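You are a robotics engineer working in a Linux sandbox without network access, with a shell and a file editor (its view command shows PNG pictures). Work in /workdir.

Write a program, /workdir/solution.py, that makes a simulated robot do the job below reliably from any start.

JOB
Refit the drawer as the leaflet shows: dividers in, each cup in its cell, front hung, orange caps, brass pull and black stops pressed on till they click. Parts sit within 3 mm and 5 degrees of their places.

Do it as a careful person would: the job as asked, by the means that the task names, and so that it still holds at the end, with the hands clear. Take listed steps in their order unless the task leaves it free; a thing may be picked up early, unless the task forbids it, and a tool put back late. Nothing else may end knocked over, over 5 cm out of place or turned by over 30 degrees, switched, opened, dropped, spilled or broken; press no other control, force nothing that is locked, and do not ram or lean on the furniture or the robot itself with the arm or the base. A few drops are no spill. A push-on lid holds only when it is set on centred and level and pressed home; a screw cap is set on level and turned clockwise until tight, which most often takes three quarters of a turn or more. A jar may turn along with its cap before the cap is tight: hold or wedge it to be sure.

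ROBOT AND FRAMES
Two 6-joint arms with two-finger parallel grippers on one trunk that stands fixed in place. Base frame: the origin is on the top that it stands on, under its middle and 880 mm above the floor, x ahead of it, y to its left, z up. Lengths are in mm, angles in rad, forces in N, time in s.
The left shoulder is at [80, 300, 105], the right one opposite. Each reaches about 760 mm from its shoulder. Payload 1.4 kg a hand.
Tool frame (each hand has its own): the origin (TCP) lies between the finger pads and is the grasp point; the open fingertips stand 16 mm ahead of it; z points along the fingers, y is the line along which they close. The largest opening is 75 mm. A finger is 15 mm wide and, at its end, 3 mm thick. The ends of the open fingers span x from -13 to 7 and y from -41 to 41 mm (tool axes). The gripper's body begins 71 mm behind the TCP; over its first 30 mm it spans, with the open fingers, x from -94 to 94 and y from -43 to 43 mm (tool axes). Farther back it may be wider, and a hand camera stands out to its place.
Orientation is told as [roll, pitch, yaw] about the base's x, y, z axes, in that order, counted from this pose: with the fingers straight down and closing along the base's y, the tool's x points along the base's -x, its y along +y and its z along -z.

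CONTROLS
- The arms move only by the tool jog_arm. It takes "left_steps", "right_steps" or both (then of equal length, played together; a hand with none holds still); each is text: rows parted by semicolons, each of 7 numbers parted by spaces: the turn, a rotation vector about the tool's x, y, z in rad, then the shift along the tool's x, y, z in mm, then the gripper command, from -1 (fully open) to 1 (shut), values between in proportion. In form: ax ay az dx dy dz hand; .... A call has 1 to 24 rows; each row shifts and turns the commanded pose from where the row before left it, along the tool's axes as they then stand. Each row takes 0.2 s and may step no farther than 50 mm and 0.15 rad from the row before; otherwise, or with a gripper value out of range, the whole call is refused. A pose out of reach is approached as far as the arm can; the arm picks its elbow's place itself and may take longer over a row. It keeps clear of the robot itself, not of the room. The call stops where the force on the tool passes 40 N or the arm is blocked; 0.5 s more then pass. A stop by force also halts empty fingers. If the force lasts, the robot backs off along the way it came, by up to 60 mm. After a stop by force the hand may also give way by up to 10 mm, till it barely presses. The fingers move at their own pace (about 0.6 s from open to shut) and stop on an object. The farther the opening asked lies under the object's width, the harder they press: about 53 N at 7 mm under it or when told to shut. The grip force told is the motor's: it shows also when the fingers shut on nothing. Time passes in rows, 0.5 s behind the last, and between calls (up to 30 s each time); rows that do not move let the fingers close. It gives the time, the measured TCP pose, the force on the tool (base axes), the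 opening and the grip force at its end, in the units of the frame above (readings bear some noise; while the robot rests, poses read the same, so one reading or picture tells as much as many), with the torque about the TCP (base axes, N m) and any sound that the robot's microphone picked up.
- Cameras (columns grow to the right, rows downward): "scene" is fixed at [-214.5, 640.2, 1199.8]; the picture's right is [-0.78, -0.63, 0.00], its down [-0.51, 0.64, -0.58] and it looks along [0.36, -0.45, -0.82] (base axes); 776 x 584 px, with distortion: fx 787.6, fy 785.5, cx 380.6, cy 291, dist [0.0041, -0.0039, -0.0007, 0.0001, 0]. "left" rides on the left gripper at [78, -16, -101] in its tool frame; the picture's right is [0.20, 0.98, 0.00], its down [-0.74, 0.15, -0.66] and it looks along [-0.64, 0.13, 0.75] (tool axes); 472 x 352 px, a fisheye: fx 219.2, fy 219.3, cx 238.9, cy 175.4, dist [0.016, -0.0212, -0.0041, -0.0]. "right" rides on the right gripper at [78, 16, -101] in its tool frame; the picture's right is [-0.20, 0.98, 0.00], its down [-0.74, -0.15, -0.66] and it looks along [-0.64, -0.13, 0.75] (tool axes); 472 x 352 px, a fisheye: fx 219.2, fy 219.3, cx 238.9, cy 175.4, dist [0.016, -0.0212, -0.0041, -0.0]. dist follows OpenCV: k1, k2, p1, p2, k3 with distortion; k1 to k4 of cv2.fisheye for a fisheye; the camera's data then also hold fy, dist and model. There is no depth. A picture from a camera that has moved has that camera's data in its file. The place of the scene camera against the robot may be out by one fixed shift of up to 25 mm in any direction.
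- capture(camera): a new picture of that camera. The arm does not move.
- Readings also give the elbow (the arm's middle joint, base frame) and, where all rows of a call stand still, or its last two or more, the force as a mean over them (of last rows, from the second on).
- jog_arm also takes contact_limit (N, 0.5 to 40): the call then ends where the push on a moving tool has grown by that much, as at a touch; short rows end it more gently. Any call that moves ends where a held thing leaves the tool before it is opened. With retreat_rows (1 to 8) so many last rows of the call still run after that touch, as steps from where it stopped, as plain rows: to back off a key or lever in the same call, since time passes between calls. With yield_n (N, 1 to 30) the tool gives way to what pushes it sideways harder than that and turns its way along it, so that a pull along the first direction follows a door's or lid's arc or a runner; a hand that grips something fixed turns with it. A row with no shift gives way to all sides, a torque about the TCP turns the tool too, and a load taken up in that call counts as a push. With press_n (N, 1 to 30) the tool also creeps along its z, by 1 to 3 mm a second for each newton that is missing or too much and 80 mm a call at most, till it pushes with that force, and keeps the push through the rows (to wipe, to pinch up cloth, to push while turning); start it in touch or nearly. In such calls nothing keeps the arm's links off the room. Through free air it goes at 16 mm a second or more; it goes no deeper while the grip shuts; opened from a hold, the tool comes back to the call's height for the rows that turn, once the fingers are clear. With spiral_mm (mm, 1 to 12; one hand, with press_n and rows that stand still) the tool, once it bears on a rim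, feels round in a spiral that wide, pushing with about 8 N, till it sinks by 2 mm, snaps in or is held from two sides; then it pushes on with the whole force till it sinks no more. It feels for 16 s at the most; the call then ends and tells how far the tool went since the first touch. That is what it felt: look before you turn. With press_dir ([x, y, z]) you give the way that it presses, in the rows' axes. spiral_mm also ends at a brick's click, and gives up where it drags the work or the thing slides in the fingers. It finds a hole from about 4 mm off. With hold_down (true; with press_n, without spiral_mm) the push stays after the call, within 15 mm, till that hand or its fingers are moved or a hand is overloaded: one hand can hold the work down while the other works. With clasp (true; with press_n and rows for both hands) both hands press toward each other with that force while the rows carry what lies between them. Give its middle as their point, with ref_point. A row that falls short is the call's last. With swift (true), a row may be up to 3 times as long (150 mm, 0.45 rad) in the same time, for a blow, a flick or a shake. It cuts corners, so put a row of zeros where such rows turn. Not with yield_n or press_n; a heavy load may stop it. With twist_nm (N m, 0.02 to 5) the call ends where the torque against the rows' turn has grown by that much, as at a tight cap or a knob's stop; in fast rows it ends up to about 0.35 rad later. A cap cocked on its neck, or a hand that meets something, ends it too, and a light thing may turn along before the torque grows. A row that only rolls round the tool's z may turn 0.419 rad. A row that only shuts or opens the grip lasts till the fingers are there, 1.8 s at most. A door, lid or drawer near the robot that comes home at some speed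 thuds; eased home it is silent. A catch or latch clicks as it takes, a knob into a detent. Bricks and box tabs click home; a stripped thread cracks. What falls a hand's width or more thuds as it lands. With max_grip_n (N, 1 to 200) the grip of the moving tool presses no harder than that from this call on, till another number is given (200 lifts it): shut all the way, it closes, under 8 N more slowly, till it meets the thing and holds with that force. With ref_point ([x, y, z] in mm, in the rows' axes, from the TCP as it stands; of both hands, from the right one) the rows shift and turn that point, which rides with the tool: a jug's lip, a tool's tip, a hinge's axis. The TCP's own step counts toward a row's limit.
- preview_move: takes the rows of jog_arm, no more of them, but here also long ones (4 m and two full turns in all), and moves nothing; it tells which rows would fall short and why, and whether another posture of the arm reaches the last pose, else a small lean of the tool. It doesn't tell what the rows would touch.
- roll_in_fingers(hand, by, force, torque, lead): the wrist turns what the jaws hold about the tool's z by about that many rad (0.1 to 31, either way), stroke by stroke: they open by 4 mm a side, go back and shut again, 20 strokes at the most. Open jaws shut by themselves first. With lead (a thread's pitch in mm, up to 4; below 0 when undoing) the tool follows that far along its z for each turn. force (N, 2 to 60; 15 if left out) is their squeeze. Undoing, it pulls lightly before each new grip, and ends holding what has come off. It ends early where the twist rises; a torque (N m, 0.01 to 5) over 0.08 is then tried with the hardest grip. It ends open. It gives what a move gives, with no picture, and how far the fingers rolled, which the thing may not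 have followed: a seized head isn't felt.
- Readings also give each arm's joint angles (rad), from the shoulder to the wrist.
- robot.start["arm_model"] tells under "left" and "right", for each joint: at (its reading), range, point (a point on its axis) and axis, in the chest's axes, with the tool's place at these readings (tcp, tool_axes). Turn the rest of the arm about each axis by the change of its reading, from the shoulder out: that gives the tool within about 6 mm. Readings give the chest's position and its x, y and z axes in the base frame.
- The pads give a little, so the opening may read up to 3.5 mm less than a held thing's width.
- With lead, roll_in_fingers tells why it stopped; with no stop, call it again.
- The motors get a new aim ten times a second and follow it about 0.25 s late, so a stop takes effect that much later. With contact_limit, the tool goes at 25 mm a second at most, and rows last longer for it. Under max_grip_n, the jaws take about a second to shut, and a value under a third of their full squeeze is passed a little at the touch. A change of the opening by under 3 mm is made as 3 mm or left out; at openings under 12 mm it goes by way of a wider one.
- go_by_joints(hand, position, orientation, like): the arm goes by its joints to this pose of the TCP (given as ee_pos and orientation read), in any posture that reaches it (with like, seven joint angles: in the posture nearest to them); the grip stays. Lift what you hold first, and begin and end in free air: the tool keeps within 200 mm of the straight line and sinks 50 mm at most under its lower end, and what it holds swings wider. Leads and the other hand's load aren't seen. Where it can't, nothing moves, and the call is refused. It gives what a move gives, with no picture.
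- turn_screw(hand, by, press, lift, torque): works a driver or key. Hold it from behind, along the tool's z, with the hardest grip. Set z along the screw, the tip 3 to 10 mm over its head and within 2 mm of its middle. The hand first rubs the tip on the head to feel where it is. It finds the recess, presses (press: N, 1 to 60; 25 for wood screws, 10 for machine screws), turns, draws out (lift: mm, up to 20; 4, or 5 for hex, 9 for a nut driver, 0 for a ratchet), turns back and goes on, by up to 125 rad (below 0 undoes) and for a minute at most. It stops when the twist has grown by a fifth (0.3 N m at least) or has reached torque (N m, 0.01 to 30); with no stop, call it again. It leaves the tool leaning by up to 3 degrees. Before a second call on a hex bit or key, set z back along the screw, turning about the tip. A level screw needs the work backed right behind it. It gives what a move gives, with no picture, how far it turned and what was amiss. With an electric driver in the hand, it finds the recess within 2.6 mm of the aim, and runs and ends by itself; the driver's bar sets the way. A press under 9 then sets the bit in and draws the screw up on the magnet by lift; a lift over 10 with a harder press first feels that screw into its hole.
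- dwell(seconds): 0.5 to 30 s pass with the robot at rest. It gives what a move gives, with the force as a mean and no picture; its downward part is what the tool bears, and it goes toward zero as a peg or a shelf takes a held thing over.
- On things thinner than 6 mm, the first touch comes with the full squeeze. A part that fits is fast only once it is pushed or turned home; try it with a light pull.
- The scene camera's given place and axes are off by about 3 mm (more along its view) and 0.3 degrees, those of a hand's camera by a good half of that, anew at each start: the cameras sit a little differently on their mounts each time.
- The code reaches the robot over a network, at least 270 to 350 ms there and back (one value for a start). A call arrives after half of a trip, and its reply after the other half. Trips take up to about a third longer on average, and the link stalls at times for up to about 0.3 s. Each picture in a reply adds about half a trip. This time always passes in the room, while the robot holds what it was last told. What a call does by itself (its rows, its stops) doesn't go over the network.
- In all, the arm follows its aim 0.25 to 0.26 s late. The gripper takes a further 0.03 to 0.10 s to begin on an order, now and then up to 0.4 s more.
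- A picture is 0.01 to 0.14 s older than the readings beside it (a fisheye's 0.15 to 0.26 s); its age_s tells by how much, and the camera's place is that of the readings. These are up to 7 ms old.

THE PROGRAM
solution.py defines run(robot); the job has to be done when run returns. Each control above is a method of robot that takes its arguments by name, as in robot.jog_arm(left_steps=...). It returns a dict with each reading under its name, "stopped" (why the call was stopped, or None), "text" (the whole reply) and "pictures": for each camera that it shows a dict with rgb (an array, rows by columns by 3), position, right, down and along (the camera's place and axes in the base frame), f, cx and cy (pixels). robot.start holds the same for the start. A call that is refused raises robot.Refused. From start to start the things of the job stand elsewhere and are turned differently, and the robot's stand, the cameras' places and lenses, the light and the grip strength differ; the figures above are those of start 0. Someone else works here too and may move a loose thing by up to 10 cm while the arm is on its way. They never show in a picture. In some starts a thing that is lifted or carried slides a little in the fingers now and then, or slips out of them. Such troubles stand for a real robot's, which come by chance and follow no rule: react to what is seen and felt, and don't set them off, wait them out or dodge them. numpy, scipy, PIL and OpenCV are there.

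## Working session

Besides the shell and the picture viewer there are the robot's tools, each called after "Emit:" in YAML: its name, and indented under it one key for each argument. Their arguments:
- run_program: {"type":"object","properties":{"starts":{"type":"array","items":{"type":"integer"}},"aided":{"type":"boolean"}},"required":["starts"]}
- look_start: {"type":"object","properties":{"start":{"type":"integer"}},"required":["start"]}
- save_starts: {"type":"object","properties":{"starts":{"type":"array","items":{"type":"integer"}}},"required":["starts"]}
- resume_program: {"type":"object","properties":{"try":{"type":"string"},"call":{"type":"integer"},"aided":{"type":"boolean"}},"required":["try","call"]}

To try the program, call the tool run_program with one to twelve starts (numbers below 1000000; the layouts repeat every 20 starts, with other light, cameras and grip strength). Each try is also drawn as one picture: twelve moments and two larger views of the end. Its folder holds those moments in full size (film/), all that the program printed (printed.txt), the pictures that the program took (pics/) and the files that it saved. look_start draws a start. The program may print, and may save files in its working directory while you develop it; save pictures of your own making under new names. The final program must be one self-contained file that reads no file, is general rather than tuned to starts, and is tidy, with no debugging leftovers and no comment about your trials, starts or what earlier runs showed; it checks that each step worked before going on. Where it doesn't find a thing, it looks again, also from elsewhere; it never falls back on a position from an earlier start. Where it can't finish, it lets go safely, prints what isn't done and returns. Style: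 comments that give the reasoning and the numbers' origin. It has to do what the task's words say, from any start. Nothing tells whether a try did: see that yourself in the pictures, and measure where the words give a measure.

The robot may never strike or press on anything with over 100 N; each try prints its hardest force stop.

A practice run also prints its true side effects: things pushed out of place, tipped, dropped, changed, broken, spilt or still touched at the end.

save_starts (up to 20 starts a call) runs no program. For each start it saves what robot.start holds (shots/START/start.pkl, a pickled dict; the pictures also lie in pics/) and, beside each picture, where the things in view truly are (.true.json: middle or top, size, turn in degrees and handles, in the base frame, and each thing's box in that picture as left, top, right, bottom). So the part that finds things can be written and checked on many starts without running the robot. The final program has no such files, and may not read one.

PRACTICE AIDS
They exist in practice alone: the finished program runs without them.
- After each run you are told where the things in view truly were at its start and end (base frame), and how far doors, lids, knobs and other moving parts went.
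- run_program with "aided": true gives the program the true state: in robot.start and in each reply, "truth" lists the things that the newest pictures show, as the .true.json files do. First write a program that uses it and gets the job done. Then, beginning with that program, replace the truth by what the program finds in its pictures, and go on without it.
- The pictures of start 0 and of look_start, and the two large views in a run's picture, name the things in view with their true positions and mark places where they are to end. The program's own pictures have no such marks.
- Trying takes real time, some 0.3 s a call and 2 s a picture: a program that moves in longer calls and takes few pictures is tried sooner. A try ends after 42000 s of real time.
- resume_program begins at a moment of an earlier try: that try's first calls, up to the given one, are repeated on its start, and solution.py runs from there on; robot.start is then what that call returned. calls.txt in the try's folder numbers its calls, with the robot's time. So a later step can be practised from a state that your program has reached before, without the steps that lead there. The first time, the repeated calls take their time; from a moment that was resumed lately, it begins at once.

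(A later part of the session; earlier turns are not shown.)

Emit:
run_program:
  starts: [86,87,88,89,90,91,92,93,94,95,96,97]
  aided: true

```text
start 86: the program ran to its end; ended at 1716 s after 912 calls; force stops 0; side effects: none; picture: runs/029_start86/film.png
truly, at the start (base frame, mm): long divider middle [330.0, 408.0, 34.0], turned 0.0 degrees; long divider middle [330.0, 371.0, 34.0], turned 0.0 degrees; short divider middle [285.0, 334.0, 34.0], turned 0.0 degrees; short divider middle [285.0, 297.0, 34.0], turned 0.0 degrees; short divider middle [285.0, 260.0, 34.0], turned 0.0 degrees; short divider middle [285.0, 223.0, 34.0], turned 0.0 degrees; sage drawer front panel middle [340.0, -393.0, 62.0], turned 0.0 degrees; red insert cup middle [315.0, -309.0, 42.0], turned -90.0 degrees; blue insert cup middle [315.0, -227.0, 42.0], turned -90.0 degrees; yellow insert cup middle [407.0, -244.0, 42.0], turned -90.0 degrees; white insert cup middle [407.0, -326.0, 42.0], turned -90.0 degrees; brass edge pull middle [183.0, -292.0, 30.0], turned -90.0 degrees; locking cap middle [255.0, -199.0, 24.0], turned 151.0 degrees; rubber stop middle [250.0, -306.0, 23.0], turned -90.0 degrees; locking cap middle [250.0, -259.0, 24.0], turned -90.0 degrees; rubber stop middle [180.0, -210.0, 23.0], turned 11.0 degrees
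truly, at the end (base frame, mm): long divider middle [263.0, 0.0, 48.0], turned -90.0 degrees; long divider middle [331.0, 0.0, 48.0], turned -90.0 degrees; short divider middle [297.0, 90.0, 48.0], turned 0.0 degrees; short divider middle [297.0, 30.0, 48.0], turned 0.0 degrees; short divider middle [297.0, -30.0, 48.0], turned 0.0 degrees; short divider middle [297.0, -90.0, 48.0], turned 0.0 degrees; sage drawer front panel middle [193.0, 0.0, 74.0], turned -90.0 degrees; red insert cup middle [298.0, 61.0, 56.0], turned -91.0 degrees; blue insert cup middle [367.0, 0.0, 56.0], turned -90.0 degrees; yellow insert cup middle [297.0, -60.0, 56.0], turned -89.0 degrees; white insert cup middle [228.0, -1.0, 56.0], turned -90.0 degrees; brass edge pull middle [169.0, 0.0, 112.0], turned -89.0 degrees; rubber stop middle [404.0, 120.0, 93.0], turned 0.0 degrees; locking cap middle [211.0, -126.0, 97.0], turned -90.0 degrees; rubber stop middle [405.0, -120.0, 93.0], turned -19.0 degrees; maple drawer carcass middle [297.0, 0.0, 62.0], turned -90.0 degrees
The drawer is refitted.

start 87: the program ran to its end; ended at 2094 s after 1326 calls; force stops 0; side effects: none; picture: runs/029_start87/film.png
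truly, at the start (base frame, mm): long divider middle [330.0, 408.0, 34.0], turned 0.0 degrees; long divider middle [330.0, 371.0, 34.0], turned 0.0 degrees; short divider middle [285.0, 334.0, 34.0], turned 0.0 degrees; short divider middle [285.0, 297.0, 34.0], turned 0.0 degrees; short divider middle [285.0, 260.0, 34.0], turned 0.0 degrees; short divider middle [285.0, 223.0, 34.0], turned 0.0 degrees; sage drawer front panel middle [340.0, -393.0, 62.0], turned 0.0 degrees; red insert cup middle [315.0, -309.0, 42.0], turned -90.0 degrees; blue insert cup middle [315.0, -227.0, 42.0], turned -90.0 degrees; yellow insert cup middle [407.0, -244.0, 42.0], turned -90.0 degrees; white insert cup middle [407.0, -326.0, 42.0], turned -90.0 degrees; brass edge pull middle [183.0, -292.0, 30.0], turned -90.0 degrees; locking cap middle [250.0, -213.0, 24.0], turned -90.0 degrees; rubber stop middle [250.0, -306.0, 23.0], turned -90.0 degrees; locking cap middle [250.0, -259.0, 24.0], turned -90.0 degrees; rubber stop middle [198.0, -200.0, 23.0], turned -45.0 degrees
truly, at the end (base frame, mm): long divider middle [263.0, 0.0, 48.0], turned -90.0 degrees; long divider middle [331.0, 0.0, 48.0], turned -90.0 degrees; short divider middle [296.0, 90.0, 48.0], turned 0.0 degrees; short divider middle [297.0, 30.0, 48.0], turned 0.0 degrees; short divider middle [297.0, -30.0, 48.0], turned 0.0 degrees; short divider middle [296.0, -90.0, 48.0], turned 0.0 degrees; sage drawer front panel middle [193.0, 0.0, 74.0], turned -90.0 degrees; red insert cup middle [298.0, 60.0, 56.0], turned -90.0 degrees; blue insert cup middle [366.0, 1.0, 56.0], turned -91.0 degrees; yellow insert cup middle [298.0, -60.0, 56.0], turned -90.0 degrees; white insert cup middle [230.0, 0.0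, 56.0], turned -90.0 degrees; brass edge pull middle [168.0, 0.0, 112.0], turned -90.0 degrees; locking cap middle [210.0, 126.0, 97.0], turned 119.0 degrees; rubber stop middle [404.0, -120.0, 93.0], turned 29.0 degrees; locking cap middle [210.0, -126.0, 97.0], turned -60.0 degrees; rubber stop middle [198.0, -200.0, 23.0], turned -45.0 degrees
Setback: the blue cup is not where it was.
Setback: no grip on the black stop can be reached.
Setback: no grip on the black stop can be reached.
Setback: no grip on the black stop can be reached.
Setback: no grip on the black stop can be reached.
Setback: no grip on the black stop can be reached.
Setback: no grip on the black stop can be reached.
Setback: no grip on the black stop can be reached.
Setback: no grip on the black stop can be reached.
Setback: no grip on the black stop can be reached.
Setback: no grip on the black stop can be reached.
Setback: no grip on the black stop can be reached.
Setback: no grip on the black stop can be reached.
step 16 <run_path>.Setback: one step failed 12 times

start 88: the program ran to its end; ended at 3823 s after 1716 calls; force stops 0; side effects: dr divider2 is still touched; picture: runs/029_start88/film.png
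truly, at the start (base frame, mm): long divider middle [330.0, 408.0, 34.0], turned 0.0 degrees; long divider middle [330.0, 371.0, 34.0], turned 0.0 degrees; short divider middle [285.0, 334.0, 34.0], turned 0.0 degrees; short divider middle [285.0, 297.0, 34.0], turned 0.0 degrees; short divider middle [285.0, 260.0, 34.0], turned 0.0 degrees; short divider middle [285.0, 223.0, 34.0], turned 0.0 degrees; sage drawer front panel middle [340.0, -393.0, 62.0], turned 0.0 degrees; red insert cup middle [315.0, -309.0, 42.0], turned -90.0 degrees; blue insert cup middle [315.0, -227.0, 42.0], turned -90.0 degrees; yellow insert cup middle [407.0, -244.0, 42.0], turned -90.0 degrees; white insert cup middle [407.0, -326.0, 42.0], turned -90.0 degrees; brass edge pull middle [183.0, -292.0, 30.0], turned -90.0 degrees; locking cap middle [250.0, -213.0, 24.0], turned -90.0 degrees; rubber stop middle [250.0, -306.0, 23.0], turned -90.0 degrees; locking cap middle [250.0, -259.0, 24.0], turned -90.0 degrees; rubber stop middle [193.0, -213.0, 23.0], turned -90.0 degrees
truly, at the end (base frame, mm): long divider middle [330.0, 1.0, 48.0], turned -90.0 degrees; long divider middle [330.0, 371.0, 34.0], turned 0.0 degrees; short divider middle [256.0, 25.0, 48.0], turned -84.0 degrees; short divider middle [296.0, -90.0, 48.0], turned 0.0 degrees; short divider middle [297.0, -29.0, 121.0], turned 180.0 degrees; short divider middle [285.0, 223.0, 34.0], turned 0.0 degrees; sage drawer front panel middle [340.0, -393.0, 62.0], turned 0.0 degrees; red insert cup middle [315.0, -309.0, 42.0], turned -90.0 degrees; blue insert cup middle [315.0, -227.0, 42.0], turned -90.0 degrees; yellow insert cup middle [407.0, -244.0, 42.0], turned -90.0 degrees; white insert cup middle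 [407.0, -326.0, 42.0], turned -90.0 degrees; brass edge pull middle [183.0, -292.0, 30.0], turned -90.0 degrees; locking cap middle [250.0, -213.0, 24.0], turned -90.0 degrees; rubber stop middle [250.0, -306.0, 23.0], turned -90.0 degrees; locking cap middle [250.0, -259.0, 24.0], turned -90.0 degrees; rubber stop middle [193.0, -213.0, 23.0], turned -90.0 degrees
Setback: no grip on the long divider can be reached.
Setback: the long divider is not where it was.
Setback: no grip on the long divider can be reached.
Setback: no grip on the long divider can be reached.
Setback: the short divider does not go in.
Setback: the short divider does not go in.
Setback: the short divider does not go in.
Setback: the short divider does not go in.
Setback: the short divider does not go in.
Setback: the short divider does not go in.
Setback: the right arm is held up.
Setback: the short divider does not go in.
Setback: the short divider does not go in.
Setback: the short divider does not go in.
Setback: the short divider does not go in.
Setback: the short divider does not go in.
step 4 <run_path>.Setback: one step failed 12 times

start 89: the program did not end by itself; ended at 92 s after 51 calls; force stops 0; side effects: none; picture: runs/029_start89/film.png
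truly, at the start (base frame, mm): long divider middle [330.0, 408.0, 34.0], turned 0.0 degrees; long divider middle [330.0, 371.0, 34.0], turned 0.0 degrees; short divider middle [285.0, 334.0, 34.0], turned 0.0 degrees; short divider middle [285.0, 297.0, 34.0], turned 0.0 degrees; short divider middle [285.0, 260.0, 34.0], turned 0.0 degrees; short divider middle [285.0, 223.0, 34.0], turned 0.0 degrees; sage drawer front panel middle [340.0, -393.0, 62.0], turned 0.0 degrees; red insert cup middle [315.0, -309.0, 42.0], turned -90.0 degrees; blue insert cup middle [315.0, -227.0, 42.0], turned -90.0 degrees; yellow insert cup middle [407.0, -244.0, 42.0], turned -90.0 degrees; white insert cup middle [407.0, -326.0, 42.0], turned -90.0 degrees; brass edge pull middle [183.0, -292.0, 30.0], turned -90.0 degrees; locking cap middle [239.0, -222.0, 24.0], turned 65.0 degrees; rubber stop middle [250.0, -306.0, 23.0], turned -90.0 degrees; locking cap middle [250.0, -259.0, 24.0], turned -90.0 degrees; rubber stop middle [193.0, -213.0, 23.0], turned -90.0 degrees
truly, at the end (base frame, mm): long divider middle [330.0, 408.0, 34.0], turned 0.0 degrees; long divider middle [330.0, 371.0, 34.0], turned 0.0 degrees; short divider middle [285.0, 334.0, 34.0], turned 0.0 degrees; short divider middle [285.0, 297.0, 34.0], turned 0.0 degrees; short divider middle [285.0, 260.0, 34.0], turned 0.0 degrees; short divider middle [285.0, 223.0, 34.0], turned 0.0 degrees; sage drawer front panel middle [340.0, -393.0, 62.0], turned 0.0 degrees; red insert cup middle [315.0, -309.0, 42.0], turned -90.0 degrees; blue insert cup middle [315.0, -227.0, 42.0], turned -90.0 degrees; yellow insert cup middle [407.0, -244.0, 42.0], turned -90.0 degrees; white insert cup middle [407.0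, -326.0, 42.0], turned -90.0 degrees; brass edge pull middle [183.0, -292.0, 30.0], turned -90.0 degrees; locking cap middle [239.0, -222.0, 24.0], turned 65.0 degrees; rubber stop middle [250.0, -306.0, 23.0], turned -90.0 degrees; locking cap middle [250.0, -259.0, 24.0], turned -90.0 degrees; rubber stop middle [193.0, -213.0, 23.0], turned -90.0 degrees

start 90: the program ran to its end; ended at 1817 s after 1025 calls; force stops 0; side effects: none; picture: runs/029_start90/film.png
truly, at the start (base frame, mm): long divider middle [330.0, 408.0, 34.0], turned 0.0 degrees; long divider middle [330.0, 371.0, 34.0], turned 0.0 degrees; short divider middle [285.0, 334.0, 34.0], turned 0.0 degrees; short divider middle [285.0, 297.0, 34.0], turned 0.0 degrees; short divider middle [285.0, 260.0, 34.0], turned 0.0 degrees; short divider middle [285.0, 223.0, 34.0], turned 0.0 degrees; sage drawer front panel middle [340.0, -393.0, 62.0], turned 0.0 degrees; red insert cup middle [315.0, -309.0, 42.0], turned -90.0 degrees; blue insert cup middle [315.0, -227.0, 42.0], turned -90.0 degrees; yellow insert cup middle [407.0, -244.0, 42.0], turned -90.0 degrees; white insert cup middle [407.0, -326.0, 42.0], turned -90.0 degrees; brass edge pull middle [183.0, -292.0, 30.0], turned -90.0 degrees; locking cap middle [250.0, -213.0, 24.0], turned -90.0 degrees; rubber stop middle [250.0, -306.0, 23.0], turned -90.0 degrees; locking cap middle [250.0, -259.0, 24.0], turned -90.0 degrees; rubber stop middle [195.0, -199.0, 23.0], turned -26.0 degrees
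truly, at the end (base frame, mm): long divider middle [263.0, 0.0, 48.0], turned -90.0 degrees; long divider middle [331.0, 0.0, 48.0], turned -90.0 degrees; short divider middle [296.0, 90.0, 48.0], turned 0.0 degrees; short divider middle [296.0, 30.0, 48.0], turned 0.0 degrees; short divider middle [297.0, -30.0, 48.0], turned 0.0 degrees; short divider middle [296.0, -90.0, 48.0], turned 0.0 degrees; sage drawer front panel middle [193.0, 0.0, 74.0], turned -90.0 degrees; red insert cup middle [298.0, 59.0, 56.0], turned -90.0 degrees; blue insert cup middle [365.0, 1.0, 56.0], turned -90.0 degrees; yellow insert cup middle [298.0, -60.0, 56.0], turned -90.0 degrees; white insert cup middle [229.0, 0.0, 56.0], turned -89.0 degrees; brass edge pull middle [168.0, -1.0, 112.0], turned -90.0 degrees; locking cap middle [210.0, -126.0, 97.0], turned -31.0 degrees; rubber stop middle [404.0, -120.0, 93.0], turned 0.0 degrees; locking cap middle [210.0, 126.0, 97.0], turned 61.0 degrees; rubber stop middle [404.0, 120.0, 93.0], turned 123.0 degrees
Setback: the blue cup is not where it was.
Setback: no grip on the black stop can be reached.
Setback: no grip on the black stop can be reached.
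Setback: no grip on the black stop can be reached.
The drawer is refitted.

start 91: the program ran to its end; ended at 2196 s after 1153 calls; force stops 0; side effects: none; picture: runs/029_start91/film.png
truly, at the start (base frame, mm): long divider middle [330.0, 408.0, 34.0], turned 0.0 degrees; long divider middle [330.0, 371.0, 34.0], turned 0.0 degrees; short divider middle [285.0, 334.0, 34.0], turned 0.0 degrees; short divider middle [285.0, 297.0, 34.0], turned 0.0 degrees; short divider middle [285.0, 260.0, 34.0], turned 0.0 degrees; short divider middle [285.0, 223.0, 34.0], turned 0.0 degrees; sage drawer front panel middle [340.0, -393.0, 62.0], turned 0.0 degrees; red insert cup middle [315.0, -309.0, 42.0], turned -90.0 degrees; blue insert cup middle [315.0, -227.0, 42.0], turned -90.0 degrees; yellow insert cup middle [407.0, -244.0, 42.0], turned -90.0 degrees; white insert cup middle [407.0, -326.0, 42.0], turned -90.0 degrees; brass edge pull middle [183.0, -292.0, 30.0], turned -90.0 degrees; locking cap middle [250.0, -213.0, 24.0], turned -90.0 degrees; rubber stop middle [243.0, -298.0, 23.0], turned -41.0 degrees; locking cap middle [250.0, -259.0, 24.0], turned -90.0 degrees; rubber stop middle [193.0, -213.0, 23.0], turned -90.0 degrees
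truly, at the end (base frame, mm): long divider middle [263.0, 0.0, 48.0], turned -90.0 degrees; long divider middle [332.0, 0.0, 48.0], turned -90.0 degrees; short divider middle [298.0, 30.0, 48.0], turned 0.0 degrees; short divider middle [298.0, -30.0, 48.0], turned 0.0 degrees; short divider middle [298.0, -90.0, 48.0], turned 0.0 degrees; short divider middle [298.0, 90.0, 48.0], turned 0.0 degrees; sage drawer front panel middle [194.0, -1.0, 74.0], turned -90.0 degrees; red insert cup middle [299.0, 59.0, 56.0], turned -90.0 degrees; blue insert cup middle [367.0, 0.0, 56.0], turned -90.0 degrees; yellow insert cup middle [299.0, -61.0, 56.0], turned 90.0 degrees; white insert cup middle [229.0, -1.0, 56.0], turned -89.0 degrees; brass edge pull middle [169.0, -1.0, 112.0], turned -90.0 degrees; locking cap middle [211.0, -126.0, 97.0], turned -31.0 degrees; rubber stop middle [405.0, -120.0, 93.0], turned -41.0 degrees; locking cap middle [211.0, 126.0, 97.0], turned 60.0 degrees; rubber stop middle [405.0, 120.0, 93.0], turned 28.0 degrees
Setback: the right arm cannot reach.
Setback: the right arm stopped: no reach.
Setback: the right arm stopped: no reach.
Setback: the right arm stopped: no reach.
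Setback: the right arm stopped: no reach.
Setback: the right arm stopped: no reach.
Setback: the right arm stopped: no reach.
Setback: the black stop does not go in.
The drawer is refitted.

start 92: the program ran to its end; ended at 1667 s after 789 calls; force stops 0; side effects: none; picture: runs/029_start92/film.png
truly, at the start (base frame, mm): long divider middle [330.0, 408.0, 34.0], turned 0.0 degrees; long divider middle [330.0, 371.0, 34.0], turned 0.0 degrees; short divider middle [285.0, 334.0, 34.0], turned 0.0 degrees; short divider middle [285.0, 297.0, 34.0], turned 0.0 degrees; short divider middle [285.0, 260.0, 34.0], turned 0.0 degrees; short divider middle [285.0, 223.0, 34.0], turned 0.0 degrees; sage drawer front panel middle [340.0, -393.0, 62.0], turned 0.0 degrees; red insert cup middle [315.0, -309.0, 42.0], turned -90.0 degrees; blue insert cup middle [315.0, -227.0, 42.0], turned -90.0 degrees; yellow insert cup middle [407.0, -244.0, 42.0], turned -90.0 degrees; white insert cup middle [407.0, -326.0, 42.0], turned -90.0 degrees; brass edge pull middle [183.0, -292.0, 30.0], turned -90.0 degrees; locking cap middle [250.0, -213.0, 24.0], turned -90.0 degrees; rubber stop middle [250.0, -306.0, 23.0], turned -90.0 degrees; locking cap middle [250.0, -259.0, 24.0], turned -90.0 degrees; rubber stop middle [193.0, -213.0, 23.0], turned -90.0 degrees
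truly, at the end (base frame, mm): long divider middle [263.0, 0.0, 48.0], turned -90.0 degrees; long divider middle [331.0, 0.0, 48.0], turned -90.0 degrees; short divider middle [296.0, 90.0, 48.0], turned 0.0 degrees; short divider middle [296.0, 30.0, 48.0], turned 0.0 degrees; short divider middle [296.0, -30.0, 48.0], turned 0.0 degrees; short divider middle [296.0, -90.0, 48.0], turned 0.0 degrees; sage drawer front panel middle [194.0, 0.0, 74.0], turned -90.0 degrees; red insert cup middle [298.0, 60.0, 56.0], turned -90.0 degrees; blue insert cup middle [365.0, -1.0, 56.0], turned -90.0 degrees; yellow insert cup middle [298.0, -59.0, 56.0], turned -90.0 degrees; white insert cup middle [230.0, -1.0, 56.0], turned -90.0 degrees; brass edge pull middle [183.0, -292.0, 30.0], turned -90.0 degrees; locking cap middle [210.0, 126.0, 97.0], turned 120.0 degrees; rubber stop middle [250.0, -306.0, 23.0], turned -90.0 degrees; locking cap middle [210.0, -126.0, 97.0], turned -60.0 degrees; rubber stop middle [193.0, -213.0, 23.0], turned -90.0 degrees
Setback: the right arm stopped: no reach.
Setback: the right arm stopped: no reach.
Setback: the right arm stopped: no reach.
Setback: the right arm stopped: no reach.
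Setback: the right arm stopped: no reach.
Setback: the right arm finds no clear way.
Setback: the right arm stopped: no reach.
Setback: the right arm stopped: no reach.
Setback: the right arm stopped: no reach.
Setback: the right arm stopped: no reach.
Setback: the right arm stopped: no reach.
Setback: the right arm stopped: no reach.
step 14 <run_path>.Setback: one step failed 12 times

start 93: the program ran to its end; ended at 1766 s after 913 calls; force stops 0; side effects: none; picture: runs/029_start93/film.png
truly, at the start (base frame, mm): long divider middle [330.0, 408.0, 34.0], turned 0.0 degrees; long divider middle [330.0, 371.0, 34.0], turned 0.0 degrees; short divider middle [285.0, 334.0, 34.0], turned 0.0 degrees; short divider middle [285.0, 297.0, 34.0], turned 0.0 degrees; short divider middle [285.0, 260.0, 34.0], turned 0.0 degrees; short divider middle [285.0, 223.0, 34.0], turned 0.0 degrees; sage drawer front panel middle [340.0, -393.0, 62.0], turned 0.0 degrees; red insert cup middle [315.0, -309.0, 42.0], turned -90.0 degrees; blue insert cup middle [315.0, -227.0, 42.0], turned -90.0 degrees; yellow insert cup middle [407.0, -244.0, 42.0], turned -90.0 degrees; white insert cup middle [407.0, -326.0, 42.0], turned -90.0 degrees; brass edge pull middle [183.0, -292.0, 30.0], turned -90.0 degrees; locking cap middle [250.0, -213.0, 24.0], turned -90.0 degrees; rubber stop middle [250.0, -306.0, 23.0], turned -90.0 degrees; locking cap middle [232.0, -271.0, 24.0], turned 127.0 degrees; rubber stop middle [193.0, -213.0, 23.0], turned -90.0 degrees
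truly, at the end (base frame, mm): long divider middle [263.0, 0.0, 48.0], turned -90.0 degrees; long divider middle [331.0, 0.0, 48.0], turned -90.0 degrees; short divider middle [296.0, 90.0, 48.0], turned 0.0 degrees; short divider middle [297.0, 30.0, 48.0], turned 0.0 degrees; short divider middle [297.0, -90.0, 48.0], turned 0.0 degrees; short divider middle [297.0, -30.0, 48.0], turned 0.0 degrees; sage drawer front panel middle [193.0, 0.0, 74.0], turned -90.0 degrees; red insert cup middle [296.0, 59.0, 56.0], turned -90.0 degrees; blue insert cup middle [366.0, 0.0, 56.0], turned -89.0 degrees; yellow insert cup middle [297.0, -60.0, 56.0], turned -89.0 degrees; white insert cup middle [228.0, 0.0, 56.0], turned -90.0 degrees; brass edge pull middle [168.0, 0.0, 112.0], turned -90.0 degrees; rubber stop middle [404.0, 120.0, 93.0], turned 0.0 degrees; locking cap middle [210.0, -126.0, 97.0], turned 156.0 degrees; rubber stop middle [404.0, -120.0, 93.0], turned -2.0 degrees; maple drawer carcass middle [297.0, 0.0, 62.0], turned -90.0 degrees
The drawer is refitted.

start 94: the program ran to its end; ended at 1869 s after 978 calls; force stops 0; side effects: none; picture: runs/029_start94/film.png
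truly, at the start (base frame, mm): long divider middle [330.0, 408.0, 34.0], turned 0.0 degrees; long divider middle [330.0, 371.0, 34.0], turned 0.0 degrees; short divider middle [285.0, 334.0, 34.0], turned 0.0 degrees; short divider middle [285.0, 297.0, 34.0], turned 0.0 degrees; short divider middle [285.0, 260.0, 34.0], turned 0.0 degrees; short divider middle [285.0, 223.0, 34.0], turned 0.0 degrees; sage drawer front panel middle [340.0, -393.0, 62.0], turned 0.0 degrees; red insert cup middle [315.0, -309.0, 42.0], turned -90.0 degrees; blue insert cup middle [315.0, -227.0, 42.0], turned -90.0 degrees; yellow insert cup middle [407.0, -244.0, 42.0], turned -90.0 degrees; white insert cup middle [407.0, -326.0, 42.0], turned -90.0 degrees; brass edge pull middle [183.0, -292.0, 30.0], turned -90.0 degrees; locking cap middle [250.0, -213.0, 24.0], turned -90.0 degrees; rubber stop middle [250.0, -306.0, 23.0], turned -90.0 degrees; locking cap middle [250.0, -259.0, 24.0], turned -90.0 degrees; rubber stop middle [193.0, -213.0, 23.0], turned -90.0 degrees
truly, at the end (base frame, mm): long divider middle [263.0, 0.0, 48.0], turned -90.0 degrees; long divider middle [331.0, 0.0, 48.0], turned -90.0 degrees; short divider middle [297.0, 90.0, 48.0], turned 0.0 degrees; short divider middle [297.0, 30.0, 48.0], turned 0.0 degrees; short divider middle [297.0, -90.0, 48.0], turned 0.0 degrees; short divider middle [297.0, -30.0, 48.0], turned 0.0 degrees; sage drawer front panel middle [193.0, -1.0, 74.0], turned -90.0 degrees; red insert cup middle [298.0, 61.0, 56.0], turned -90.0 degrees; blue insert cup middle [366.0, 0.0, 56.0], turned -89.0 degrees; yellow insert cup middle [298.0, -60.0, 56.0], turned -90.0 degrees; white insert cup middle [230.0, 1.0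, 56.0], turned -90.0 degrees; brass edge pull middle [169.0, -1.0, 112.0], turned -90.0 degrees; locking cap middle [210.0, -126.0, 97.0], turned -1.0 degrees; rubber stop middle [404.0, 120.0, 93.0], turned -60.0 degrees; locking cap middle [210.0, 126.0, 97.0], turned 90.0 degrees; rubber stop middle [404.0, -120.0, 93.0], turned 0.0 degrees
Setback: the right arm stopped: stopped in row 8 (right hand): the held thing left the tool; the commanded pose is now the measured one.
The drawer is refitted.

start 95: the program ran to its end; ended at 1822 s after 966 calls; force stops 1, the hardest at 40 N; side effects: none; picture: runs/029_start95/film.png
truly, at the start (base frame, mm): long divider middle [330.0, 408.0, 34.0], turned 0.0 degrees; long divider middle [330.0, 371.0, 34.0], turned 0.0 degrees; short divider middle [285.0, 334.0, 34.0], turned 0.0 degrees; short divider middle [285.0, 297.0, 34.0], turned 0.0 degrees; short divider middle [285.0, 260.0, 34.0], turned 0.0 degrees; short divider middle [285.0, 223.0, 34.0], turned 0.0 degrees; sage drawer front panel middle [340.0, -393.0, 62.0], turned 0.0 degrees; red insert cup middle [315.0, -309.0, 42.0], turned -90.0 degrees; blue insert cup middle [328.0, -224.0, 42.0], turned 12.0 degrees; yellow insert cup middle [407.0, -244.0, 42.0], turned -90.0 degrees; white insert cup middle [407.0, -326.0, 42.0], turned -90.0 degrees; brass edge pull middle [183.0, -292.0, 30.0], turned -90.0 degrees; locking cap middle [250.0, -213.0, 24.0], turned -90.0 degrees; rubber stop middle [250.0, -306.0, 23.0], turned -90.0 degrees; locking cap middle [250.0, -259.0, 24.0], turned -90.0 degrees; rubber stop middle [193.0, -213.0, 23.0], turned -90.0 degrees
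truly, at the end (base frame, mm): long divider middle [263.0, 0.0, 48.0], turned -90.0 degrees; long divider middle [331.0, 0.0, 48.0], turned -90.0 degrees; short divider middle [297.0, 30.0, 48.0], turned 0.0 degrees; short divider middle [297.0, -30.0, 48.0], turned 0.0 degrees; short divider middle [297.0, -90.0, 48.0], turned 0.0 degrees; short divider middle [296.0, 90.0, 48.0], turned 0.0 degrees; sage drawer front panel middle [193.0, 0.0, 74.0], turned -90.0 degrees; red insert cup middle [298.0, 61.0, 56.0], turned -90.0 degrees; blue insert cup middle [365.0, 0.0, 56.0], turned -91.0 degrees; yellow insert cup middle [297.0, -60.0, 56.0], turned -89.0 degrees; white insert cup middle [229.0, 1.0, 56.0], turned -90.0 degrees; brass edge pull middle [169.0, 0.0, 112.0], turned -90.0 degrees; rubber stop middle [404.0, -120.0, 93.0], turned -30.0 degrees; locking cap middle [210.0, -126.0, 97.0], turned -61.0 degrees; rubber stop middle [404.0, 120.0, 93.0], turned 29.0 degrees; maple drawer carcass middle [297.0, 0.0, 62.0], turned -90.0 degrees
Setback: the right arm stopped: no reach.
Setback: the right arm stopped: stopped in row 4 (right hand): the force on the tool passed its limit at 40 N (the readings are from after the stop); the commanded pose is now the measured one.
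The drawer is refitted.

start 96: the program ran to its end; ended at 1591 s after 781 calls; force stops 0; side effects: none; picture: runs/029_start96/film.png
truly, at the start (base frame, mm): long divider middle [330.0, 408.0, 34.0], turned 0.0 degrees; long divider middle [330.0, 371.0, 34.0], turned 0.0 degrees; short divider middle [285.0, 334.0, 34.0], turned 0.0 degrees; short divider middle [285.0, 297.0, 34.0], turned 0.0 degrees; short divider middle [285.0, 260.0, 34.0], turned 0.0 degrees; short divider middle [285.0, 223.0, 34.0], turned 0.0 degrees; sage drawer front panel middle [340.0, -393.0, 62.0], turned 0.0 degrees; red insert cup middle [315.0, -309.0, 42.0], turned -90.0 degrees; blue insert cup middle [315.0, -227.0, 42.0], turned -90.0 degrees; yellow insert cup middle [407.0, -244.0, 42.0], turned -90.0 degrees; white insert cup middle [407.0, -326.0, 42.0], turned -90.0 degrees; brass edge pull middle [183.0, -292.0, 30.0], turned -90.0 degrees; locking cap middle [250.0, -213.0, 24.0], turned -90.0 degrees; rubber stop middle [250.0, -306.0, 23.0], turned -90.0 degrees; locking cap middle [250.0, -259.0, 24.0], turned -90.0 degrees; drawer work board middle [385.0, 0.0, 31.0], turned -90.0 degrees
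truly, at the end (base frame, mm): long divider middle [263.0, 0.0, 48.0], turned -90.0 degrees; long divider middle [331.0, 0.0, 48.0], turned -90.0 degrees; short divider middle [297.0, 30.0, 48.0], turned 0.0 degrees; short divider middle [296.0, -30.0, 48.0], turned 0.0 degrees; short divider middle [297.0, -90.0, 48.0], turned 0.0 degrees; short divider middle [297.0, 90.0, 48.0], turned 0.0 degrees; sage drawer front panel middle [340.0, -393.0, 62.0], turned 0.0 degrees; red insert cup middle [298.0, 60.0, 56.0], turned -90.0 degrees; blue insert cup middle [366.0, 0.0, 56.0], turned -90.0 degrees; yellow insert cup middle [298.0, -59.0, 56.0], turned -89.0 degrees; white insert cup middle [347.0, -258.0, 41.0], turned -143.0 degrees; brass edge pull middle [183.0, -292.0, 30.0], turned -90.0 degrees; locking cap middle [250.0, -213.0, 24.0], turned -90.0 degrees; rubber stop middle [250.0, -306.0, 23.0], turned -90.0 degrees; locking cap middle [250.0, -259.0, 24.0], turned -90.0 degrees; rubber stop middle [193.0, -213.0, 23.0], turned -90.0 degrees
Setback: the right arm stopped: stopped in row 8 (right hand): the held thing left the tool; the commanded pose is now the measured one.
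Setback: the white cup cannot be found.
Setback: the white cup cannot be found.
Setback: the fingers do not come down over the white cup.
Setback: the fingers missed the white cup.
Setback: the white cup is not where it was.
Setback: the fingers do not come down over the white cup.
Setback: the fingers missed the white cup.
Setback: the fingers missed the white cup.
Setback: the fingers missed the white cup.
Setback: the fingers missed the white cup.
Setback: the white cup is not where it was.
step 10 <run_path>.Setback: one step failed 12 times

start 97: the program ran to its end; ended at 1857 s after 970 calls; force stops 0; side effects: none; picture: runs/029_start97/film.png
truly, at the start (base frame, mm): long divider middle [330.0, 408.0, 34.0], turned 0.0 degrees; long divider middle [330.0, 371.0, 34.0], turned 0.0 degrees; short divider middle [285.0, 334.0, 34.0], turned 0.0 degrees; short divider middle [285.0, 297.0, 34.0], turned 0.0 degrees; short divider middle [285.0, 260.0, 34.0], turned 0.0 degrees; short divider middle [285.0, 223.0, 34.0], turned 0.0 degrees; sage drawer front panel middle [340.0, -393.0, 62.0], turned 0.0 degrees; red insert cup middle [315.0, -309.0, 42.0], turned -90.0 degrees; blue insert cup middle [315.0, -227.0, 42.0], turned -90.0 degrees; yellow insert cup middle [407.0, -244.0, 42.0], turned -90.0 degrees; white insert cup middle [407.0, -326.0, 42.0], turned -90.0 degrees; brass edge pull middle [183.0, -292.0, 30.0], turned -90.0 degrees; locking cap middle [250.0, -213.0, 24.0], turned -90.0 degrees; rubber stop middle [250.0, -306.0, 23.0], turned -90.0 degrees; locking cap middle [250.0, -259.0, 24.0], turned -90.0 degrees; rubber stop middle [193.0, -213.0, 23.0], turned -90.0 degrees
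truly, at the end (base frame, mm): long divider middle [263.0, 0.0, 48.0], turned -90.0 degrees; long divider middle [331.0, 0.0, 48.0], turned -90.0 degrees; short divider middle [296.0, 30.0, 48.0], turned 0.0 degrees; short divider middle [296.0, -30.0, 48.0], turned 0.0 degrees; short divider middle [297.0, -90.0, 48.0], turned 0.0 degrees; short divider middle [296.0, 90.0, 48.0], turned 0.0 degrees; sage drawer front panel middle [193.0, -1.0, 74.0], turned -90.0 degrees; red insert cup middle [297.0, 61.0, 56.0], turned -90.0 degrees; blue insert cup middle [366.0, 1.0, 56.0], turned -90.0 degrees; yellow insert cup middle [297.0, -59.0, 56.0], turned -90.0 degrees; white insert cup middle [229.0, 1.0, 56.0], turned -90.0 degrees; brass edge pull middle [168.0, -1.0, 112.0], turned -90.0 degrees; locking cap middle [210.0, 126.0, 97.0], turned 119.0 degrees; rubber stop middle [404.0, -120.0, 93.0], turned -30.0 degrees; locking cap middle [210.0, -126.0, 97.0], turned -61.0 degrees; rubber stop middle [404.0, 120.0, 93.0], turned 29.0 degrees
Setback: the right arm stopped: no reach.
The drawer is refitted.
```

```bash
cd /workdir && ls && wc -l src/*.py && ls runs | tail -15 && tail -30 runs/029_start89/out.txt; ls runs/029_start89
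```

```text
dev
layouts.txt
mk.py
pics
runs
shots
solution.py
src
src_bak1
src_bak2
src_bak3
src_bak4
src_bak5
src_bak6
src_bak7
start0
v
   183 src/a_geometry.py
   291 src/b_kit.py
   214 src/c_vision.py
   390 src/d_arm.py
   330 src/e_bench.py
   426 src/f_skills.py
   125 src/g_job.py
  1959 total
027_start77
028_start76
028_start77
029_start86
029_start87
029_start88
029_start89
029_start90
029_start91
029_start92
029_start93
029_start94
029_start95
029_start96
029_start97
[2 3s] opening l 0 -> 0.0
[5 10s] look l [0.48] 1 innov [  5.9   -0.85   2.23  31.11 -10.54 -14.71]
[6 10s] route l to [277.  70. 150.] [ -0.   -8.6 -17.2] ok
[8 15s] look l [0.59] 1 innov [-0.59 -1.11 -0.72  3.68 -6.58  2.8 ]
[9 15s] route l to [291.7 324.5 147.8] [  0.    6.4 -50.7] ok
[11 21s] look l [0.45] 1 innov [-1.46 -0.23 -0.48 -2.5  -1.78 -1.95]
[12 21s] route l to [349.2 328.5 147.2] [  0.    6.3 -78.8] ok
[14 25s] look l [0.45] 1 innov [-0.51  0.08  0.42  1.72  1.08  0.71]
[15 25s] route l to [359.6 249.9 186.4] [   0.    10.2 -129.9] ok
[17 30s] look l [0.43] 1 innov [-1.29 -0.61  0.16  1.35 -3.2  -0.64]
[18 30s] route l to [204.4 329.4 174.3] [ -0.  -15.8  -9.6] ok
[21 39s] look l [0.47] 1 innov [ 0.82 -0.34  0.08 -2.71 -1.73  2.85]
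[22 39s] route l to [215.7 176.2 189. ] [ -0.  -14.4 -17. ] ok
[24 44s] look l [0.48] 1 innov [ 0.48 -0.69  0.4   1.17 -1.22  2.36]
[25 44s] route l to [294.5 299.8 159.2] [-0.1 -5.9 -0. ] ok
[28 51s] opening r 0 -> 0.0
[31 58s] look r [0.4] 1 innov [  6.29  -1.71   3.61 -44.38  36.24  -9.64]
[32 58s] route r to [277. -70. 150.] [ 0.  -8.6 17.2] ok
[34 63s] look r [0.56] 1 innov [ 1.38 -0.36 -0.23 -3.54 -7.14 -1.84]
[35 63s] route r to [ 250.3 -284.1  169.3] [-0.  -3.9 36.3] ok
[37 68s] look r [0.44] 1 innov [ 1.38  0.32 -0.47  4.16 -3.11  0.93]
[38 68s] route r to [ 330.  -335.1  156.6] [ 0.  14.2 72.1] ok
[40 73s] look r [0.42] 1 innov [ 0.74  0.37 -0.55 -1.63 -0.73 -1.08]
[41 73s] route r to [ 426.2 -391.2  153.6] [-0.  -9.1 68.5] ok
[43 77s] look r [0.41] 1 innov [-1.23  0.59  0.14  0.62  0.53 -0.74]
[44 77s] route r to [ 245.8 -386.4  149.5] [ 0.  -8.5 64.6] ok
[46 82s] look r [0.39] 1 innov [ 1.57 -0.63 -0.31 -0.77 -2.62  2.61]
[47 82s] route r to [ 411.5 -349.1  148.3] [-0.  12.7 73.7] ok
[49 87s] look r [0.42] 1 innov [ 0.01 -0.24  0.21 -3.4  -1.56 -5.09]
[50 87s] route r to [ 299.6 -298.5  160.8] [ 0.3 -6.2 -0.2] ok
calls.txt
film
film.png
out.txt
pics
printed.txt
solution.py
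```

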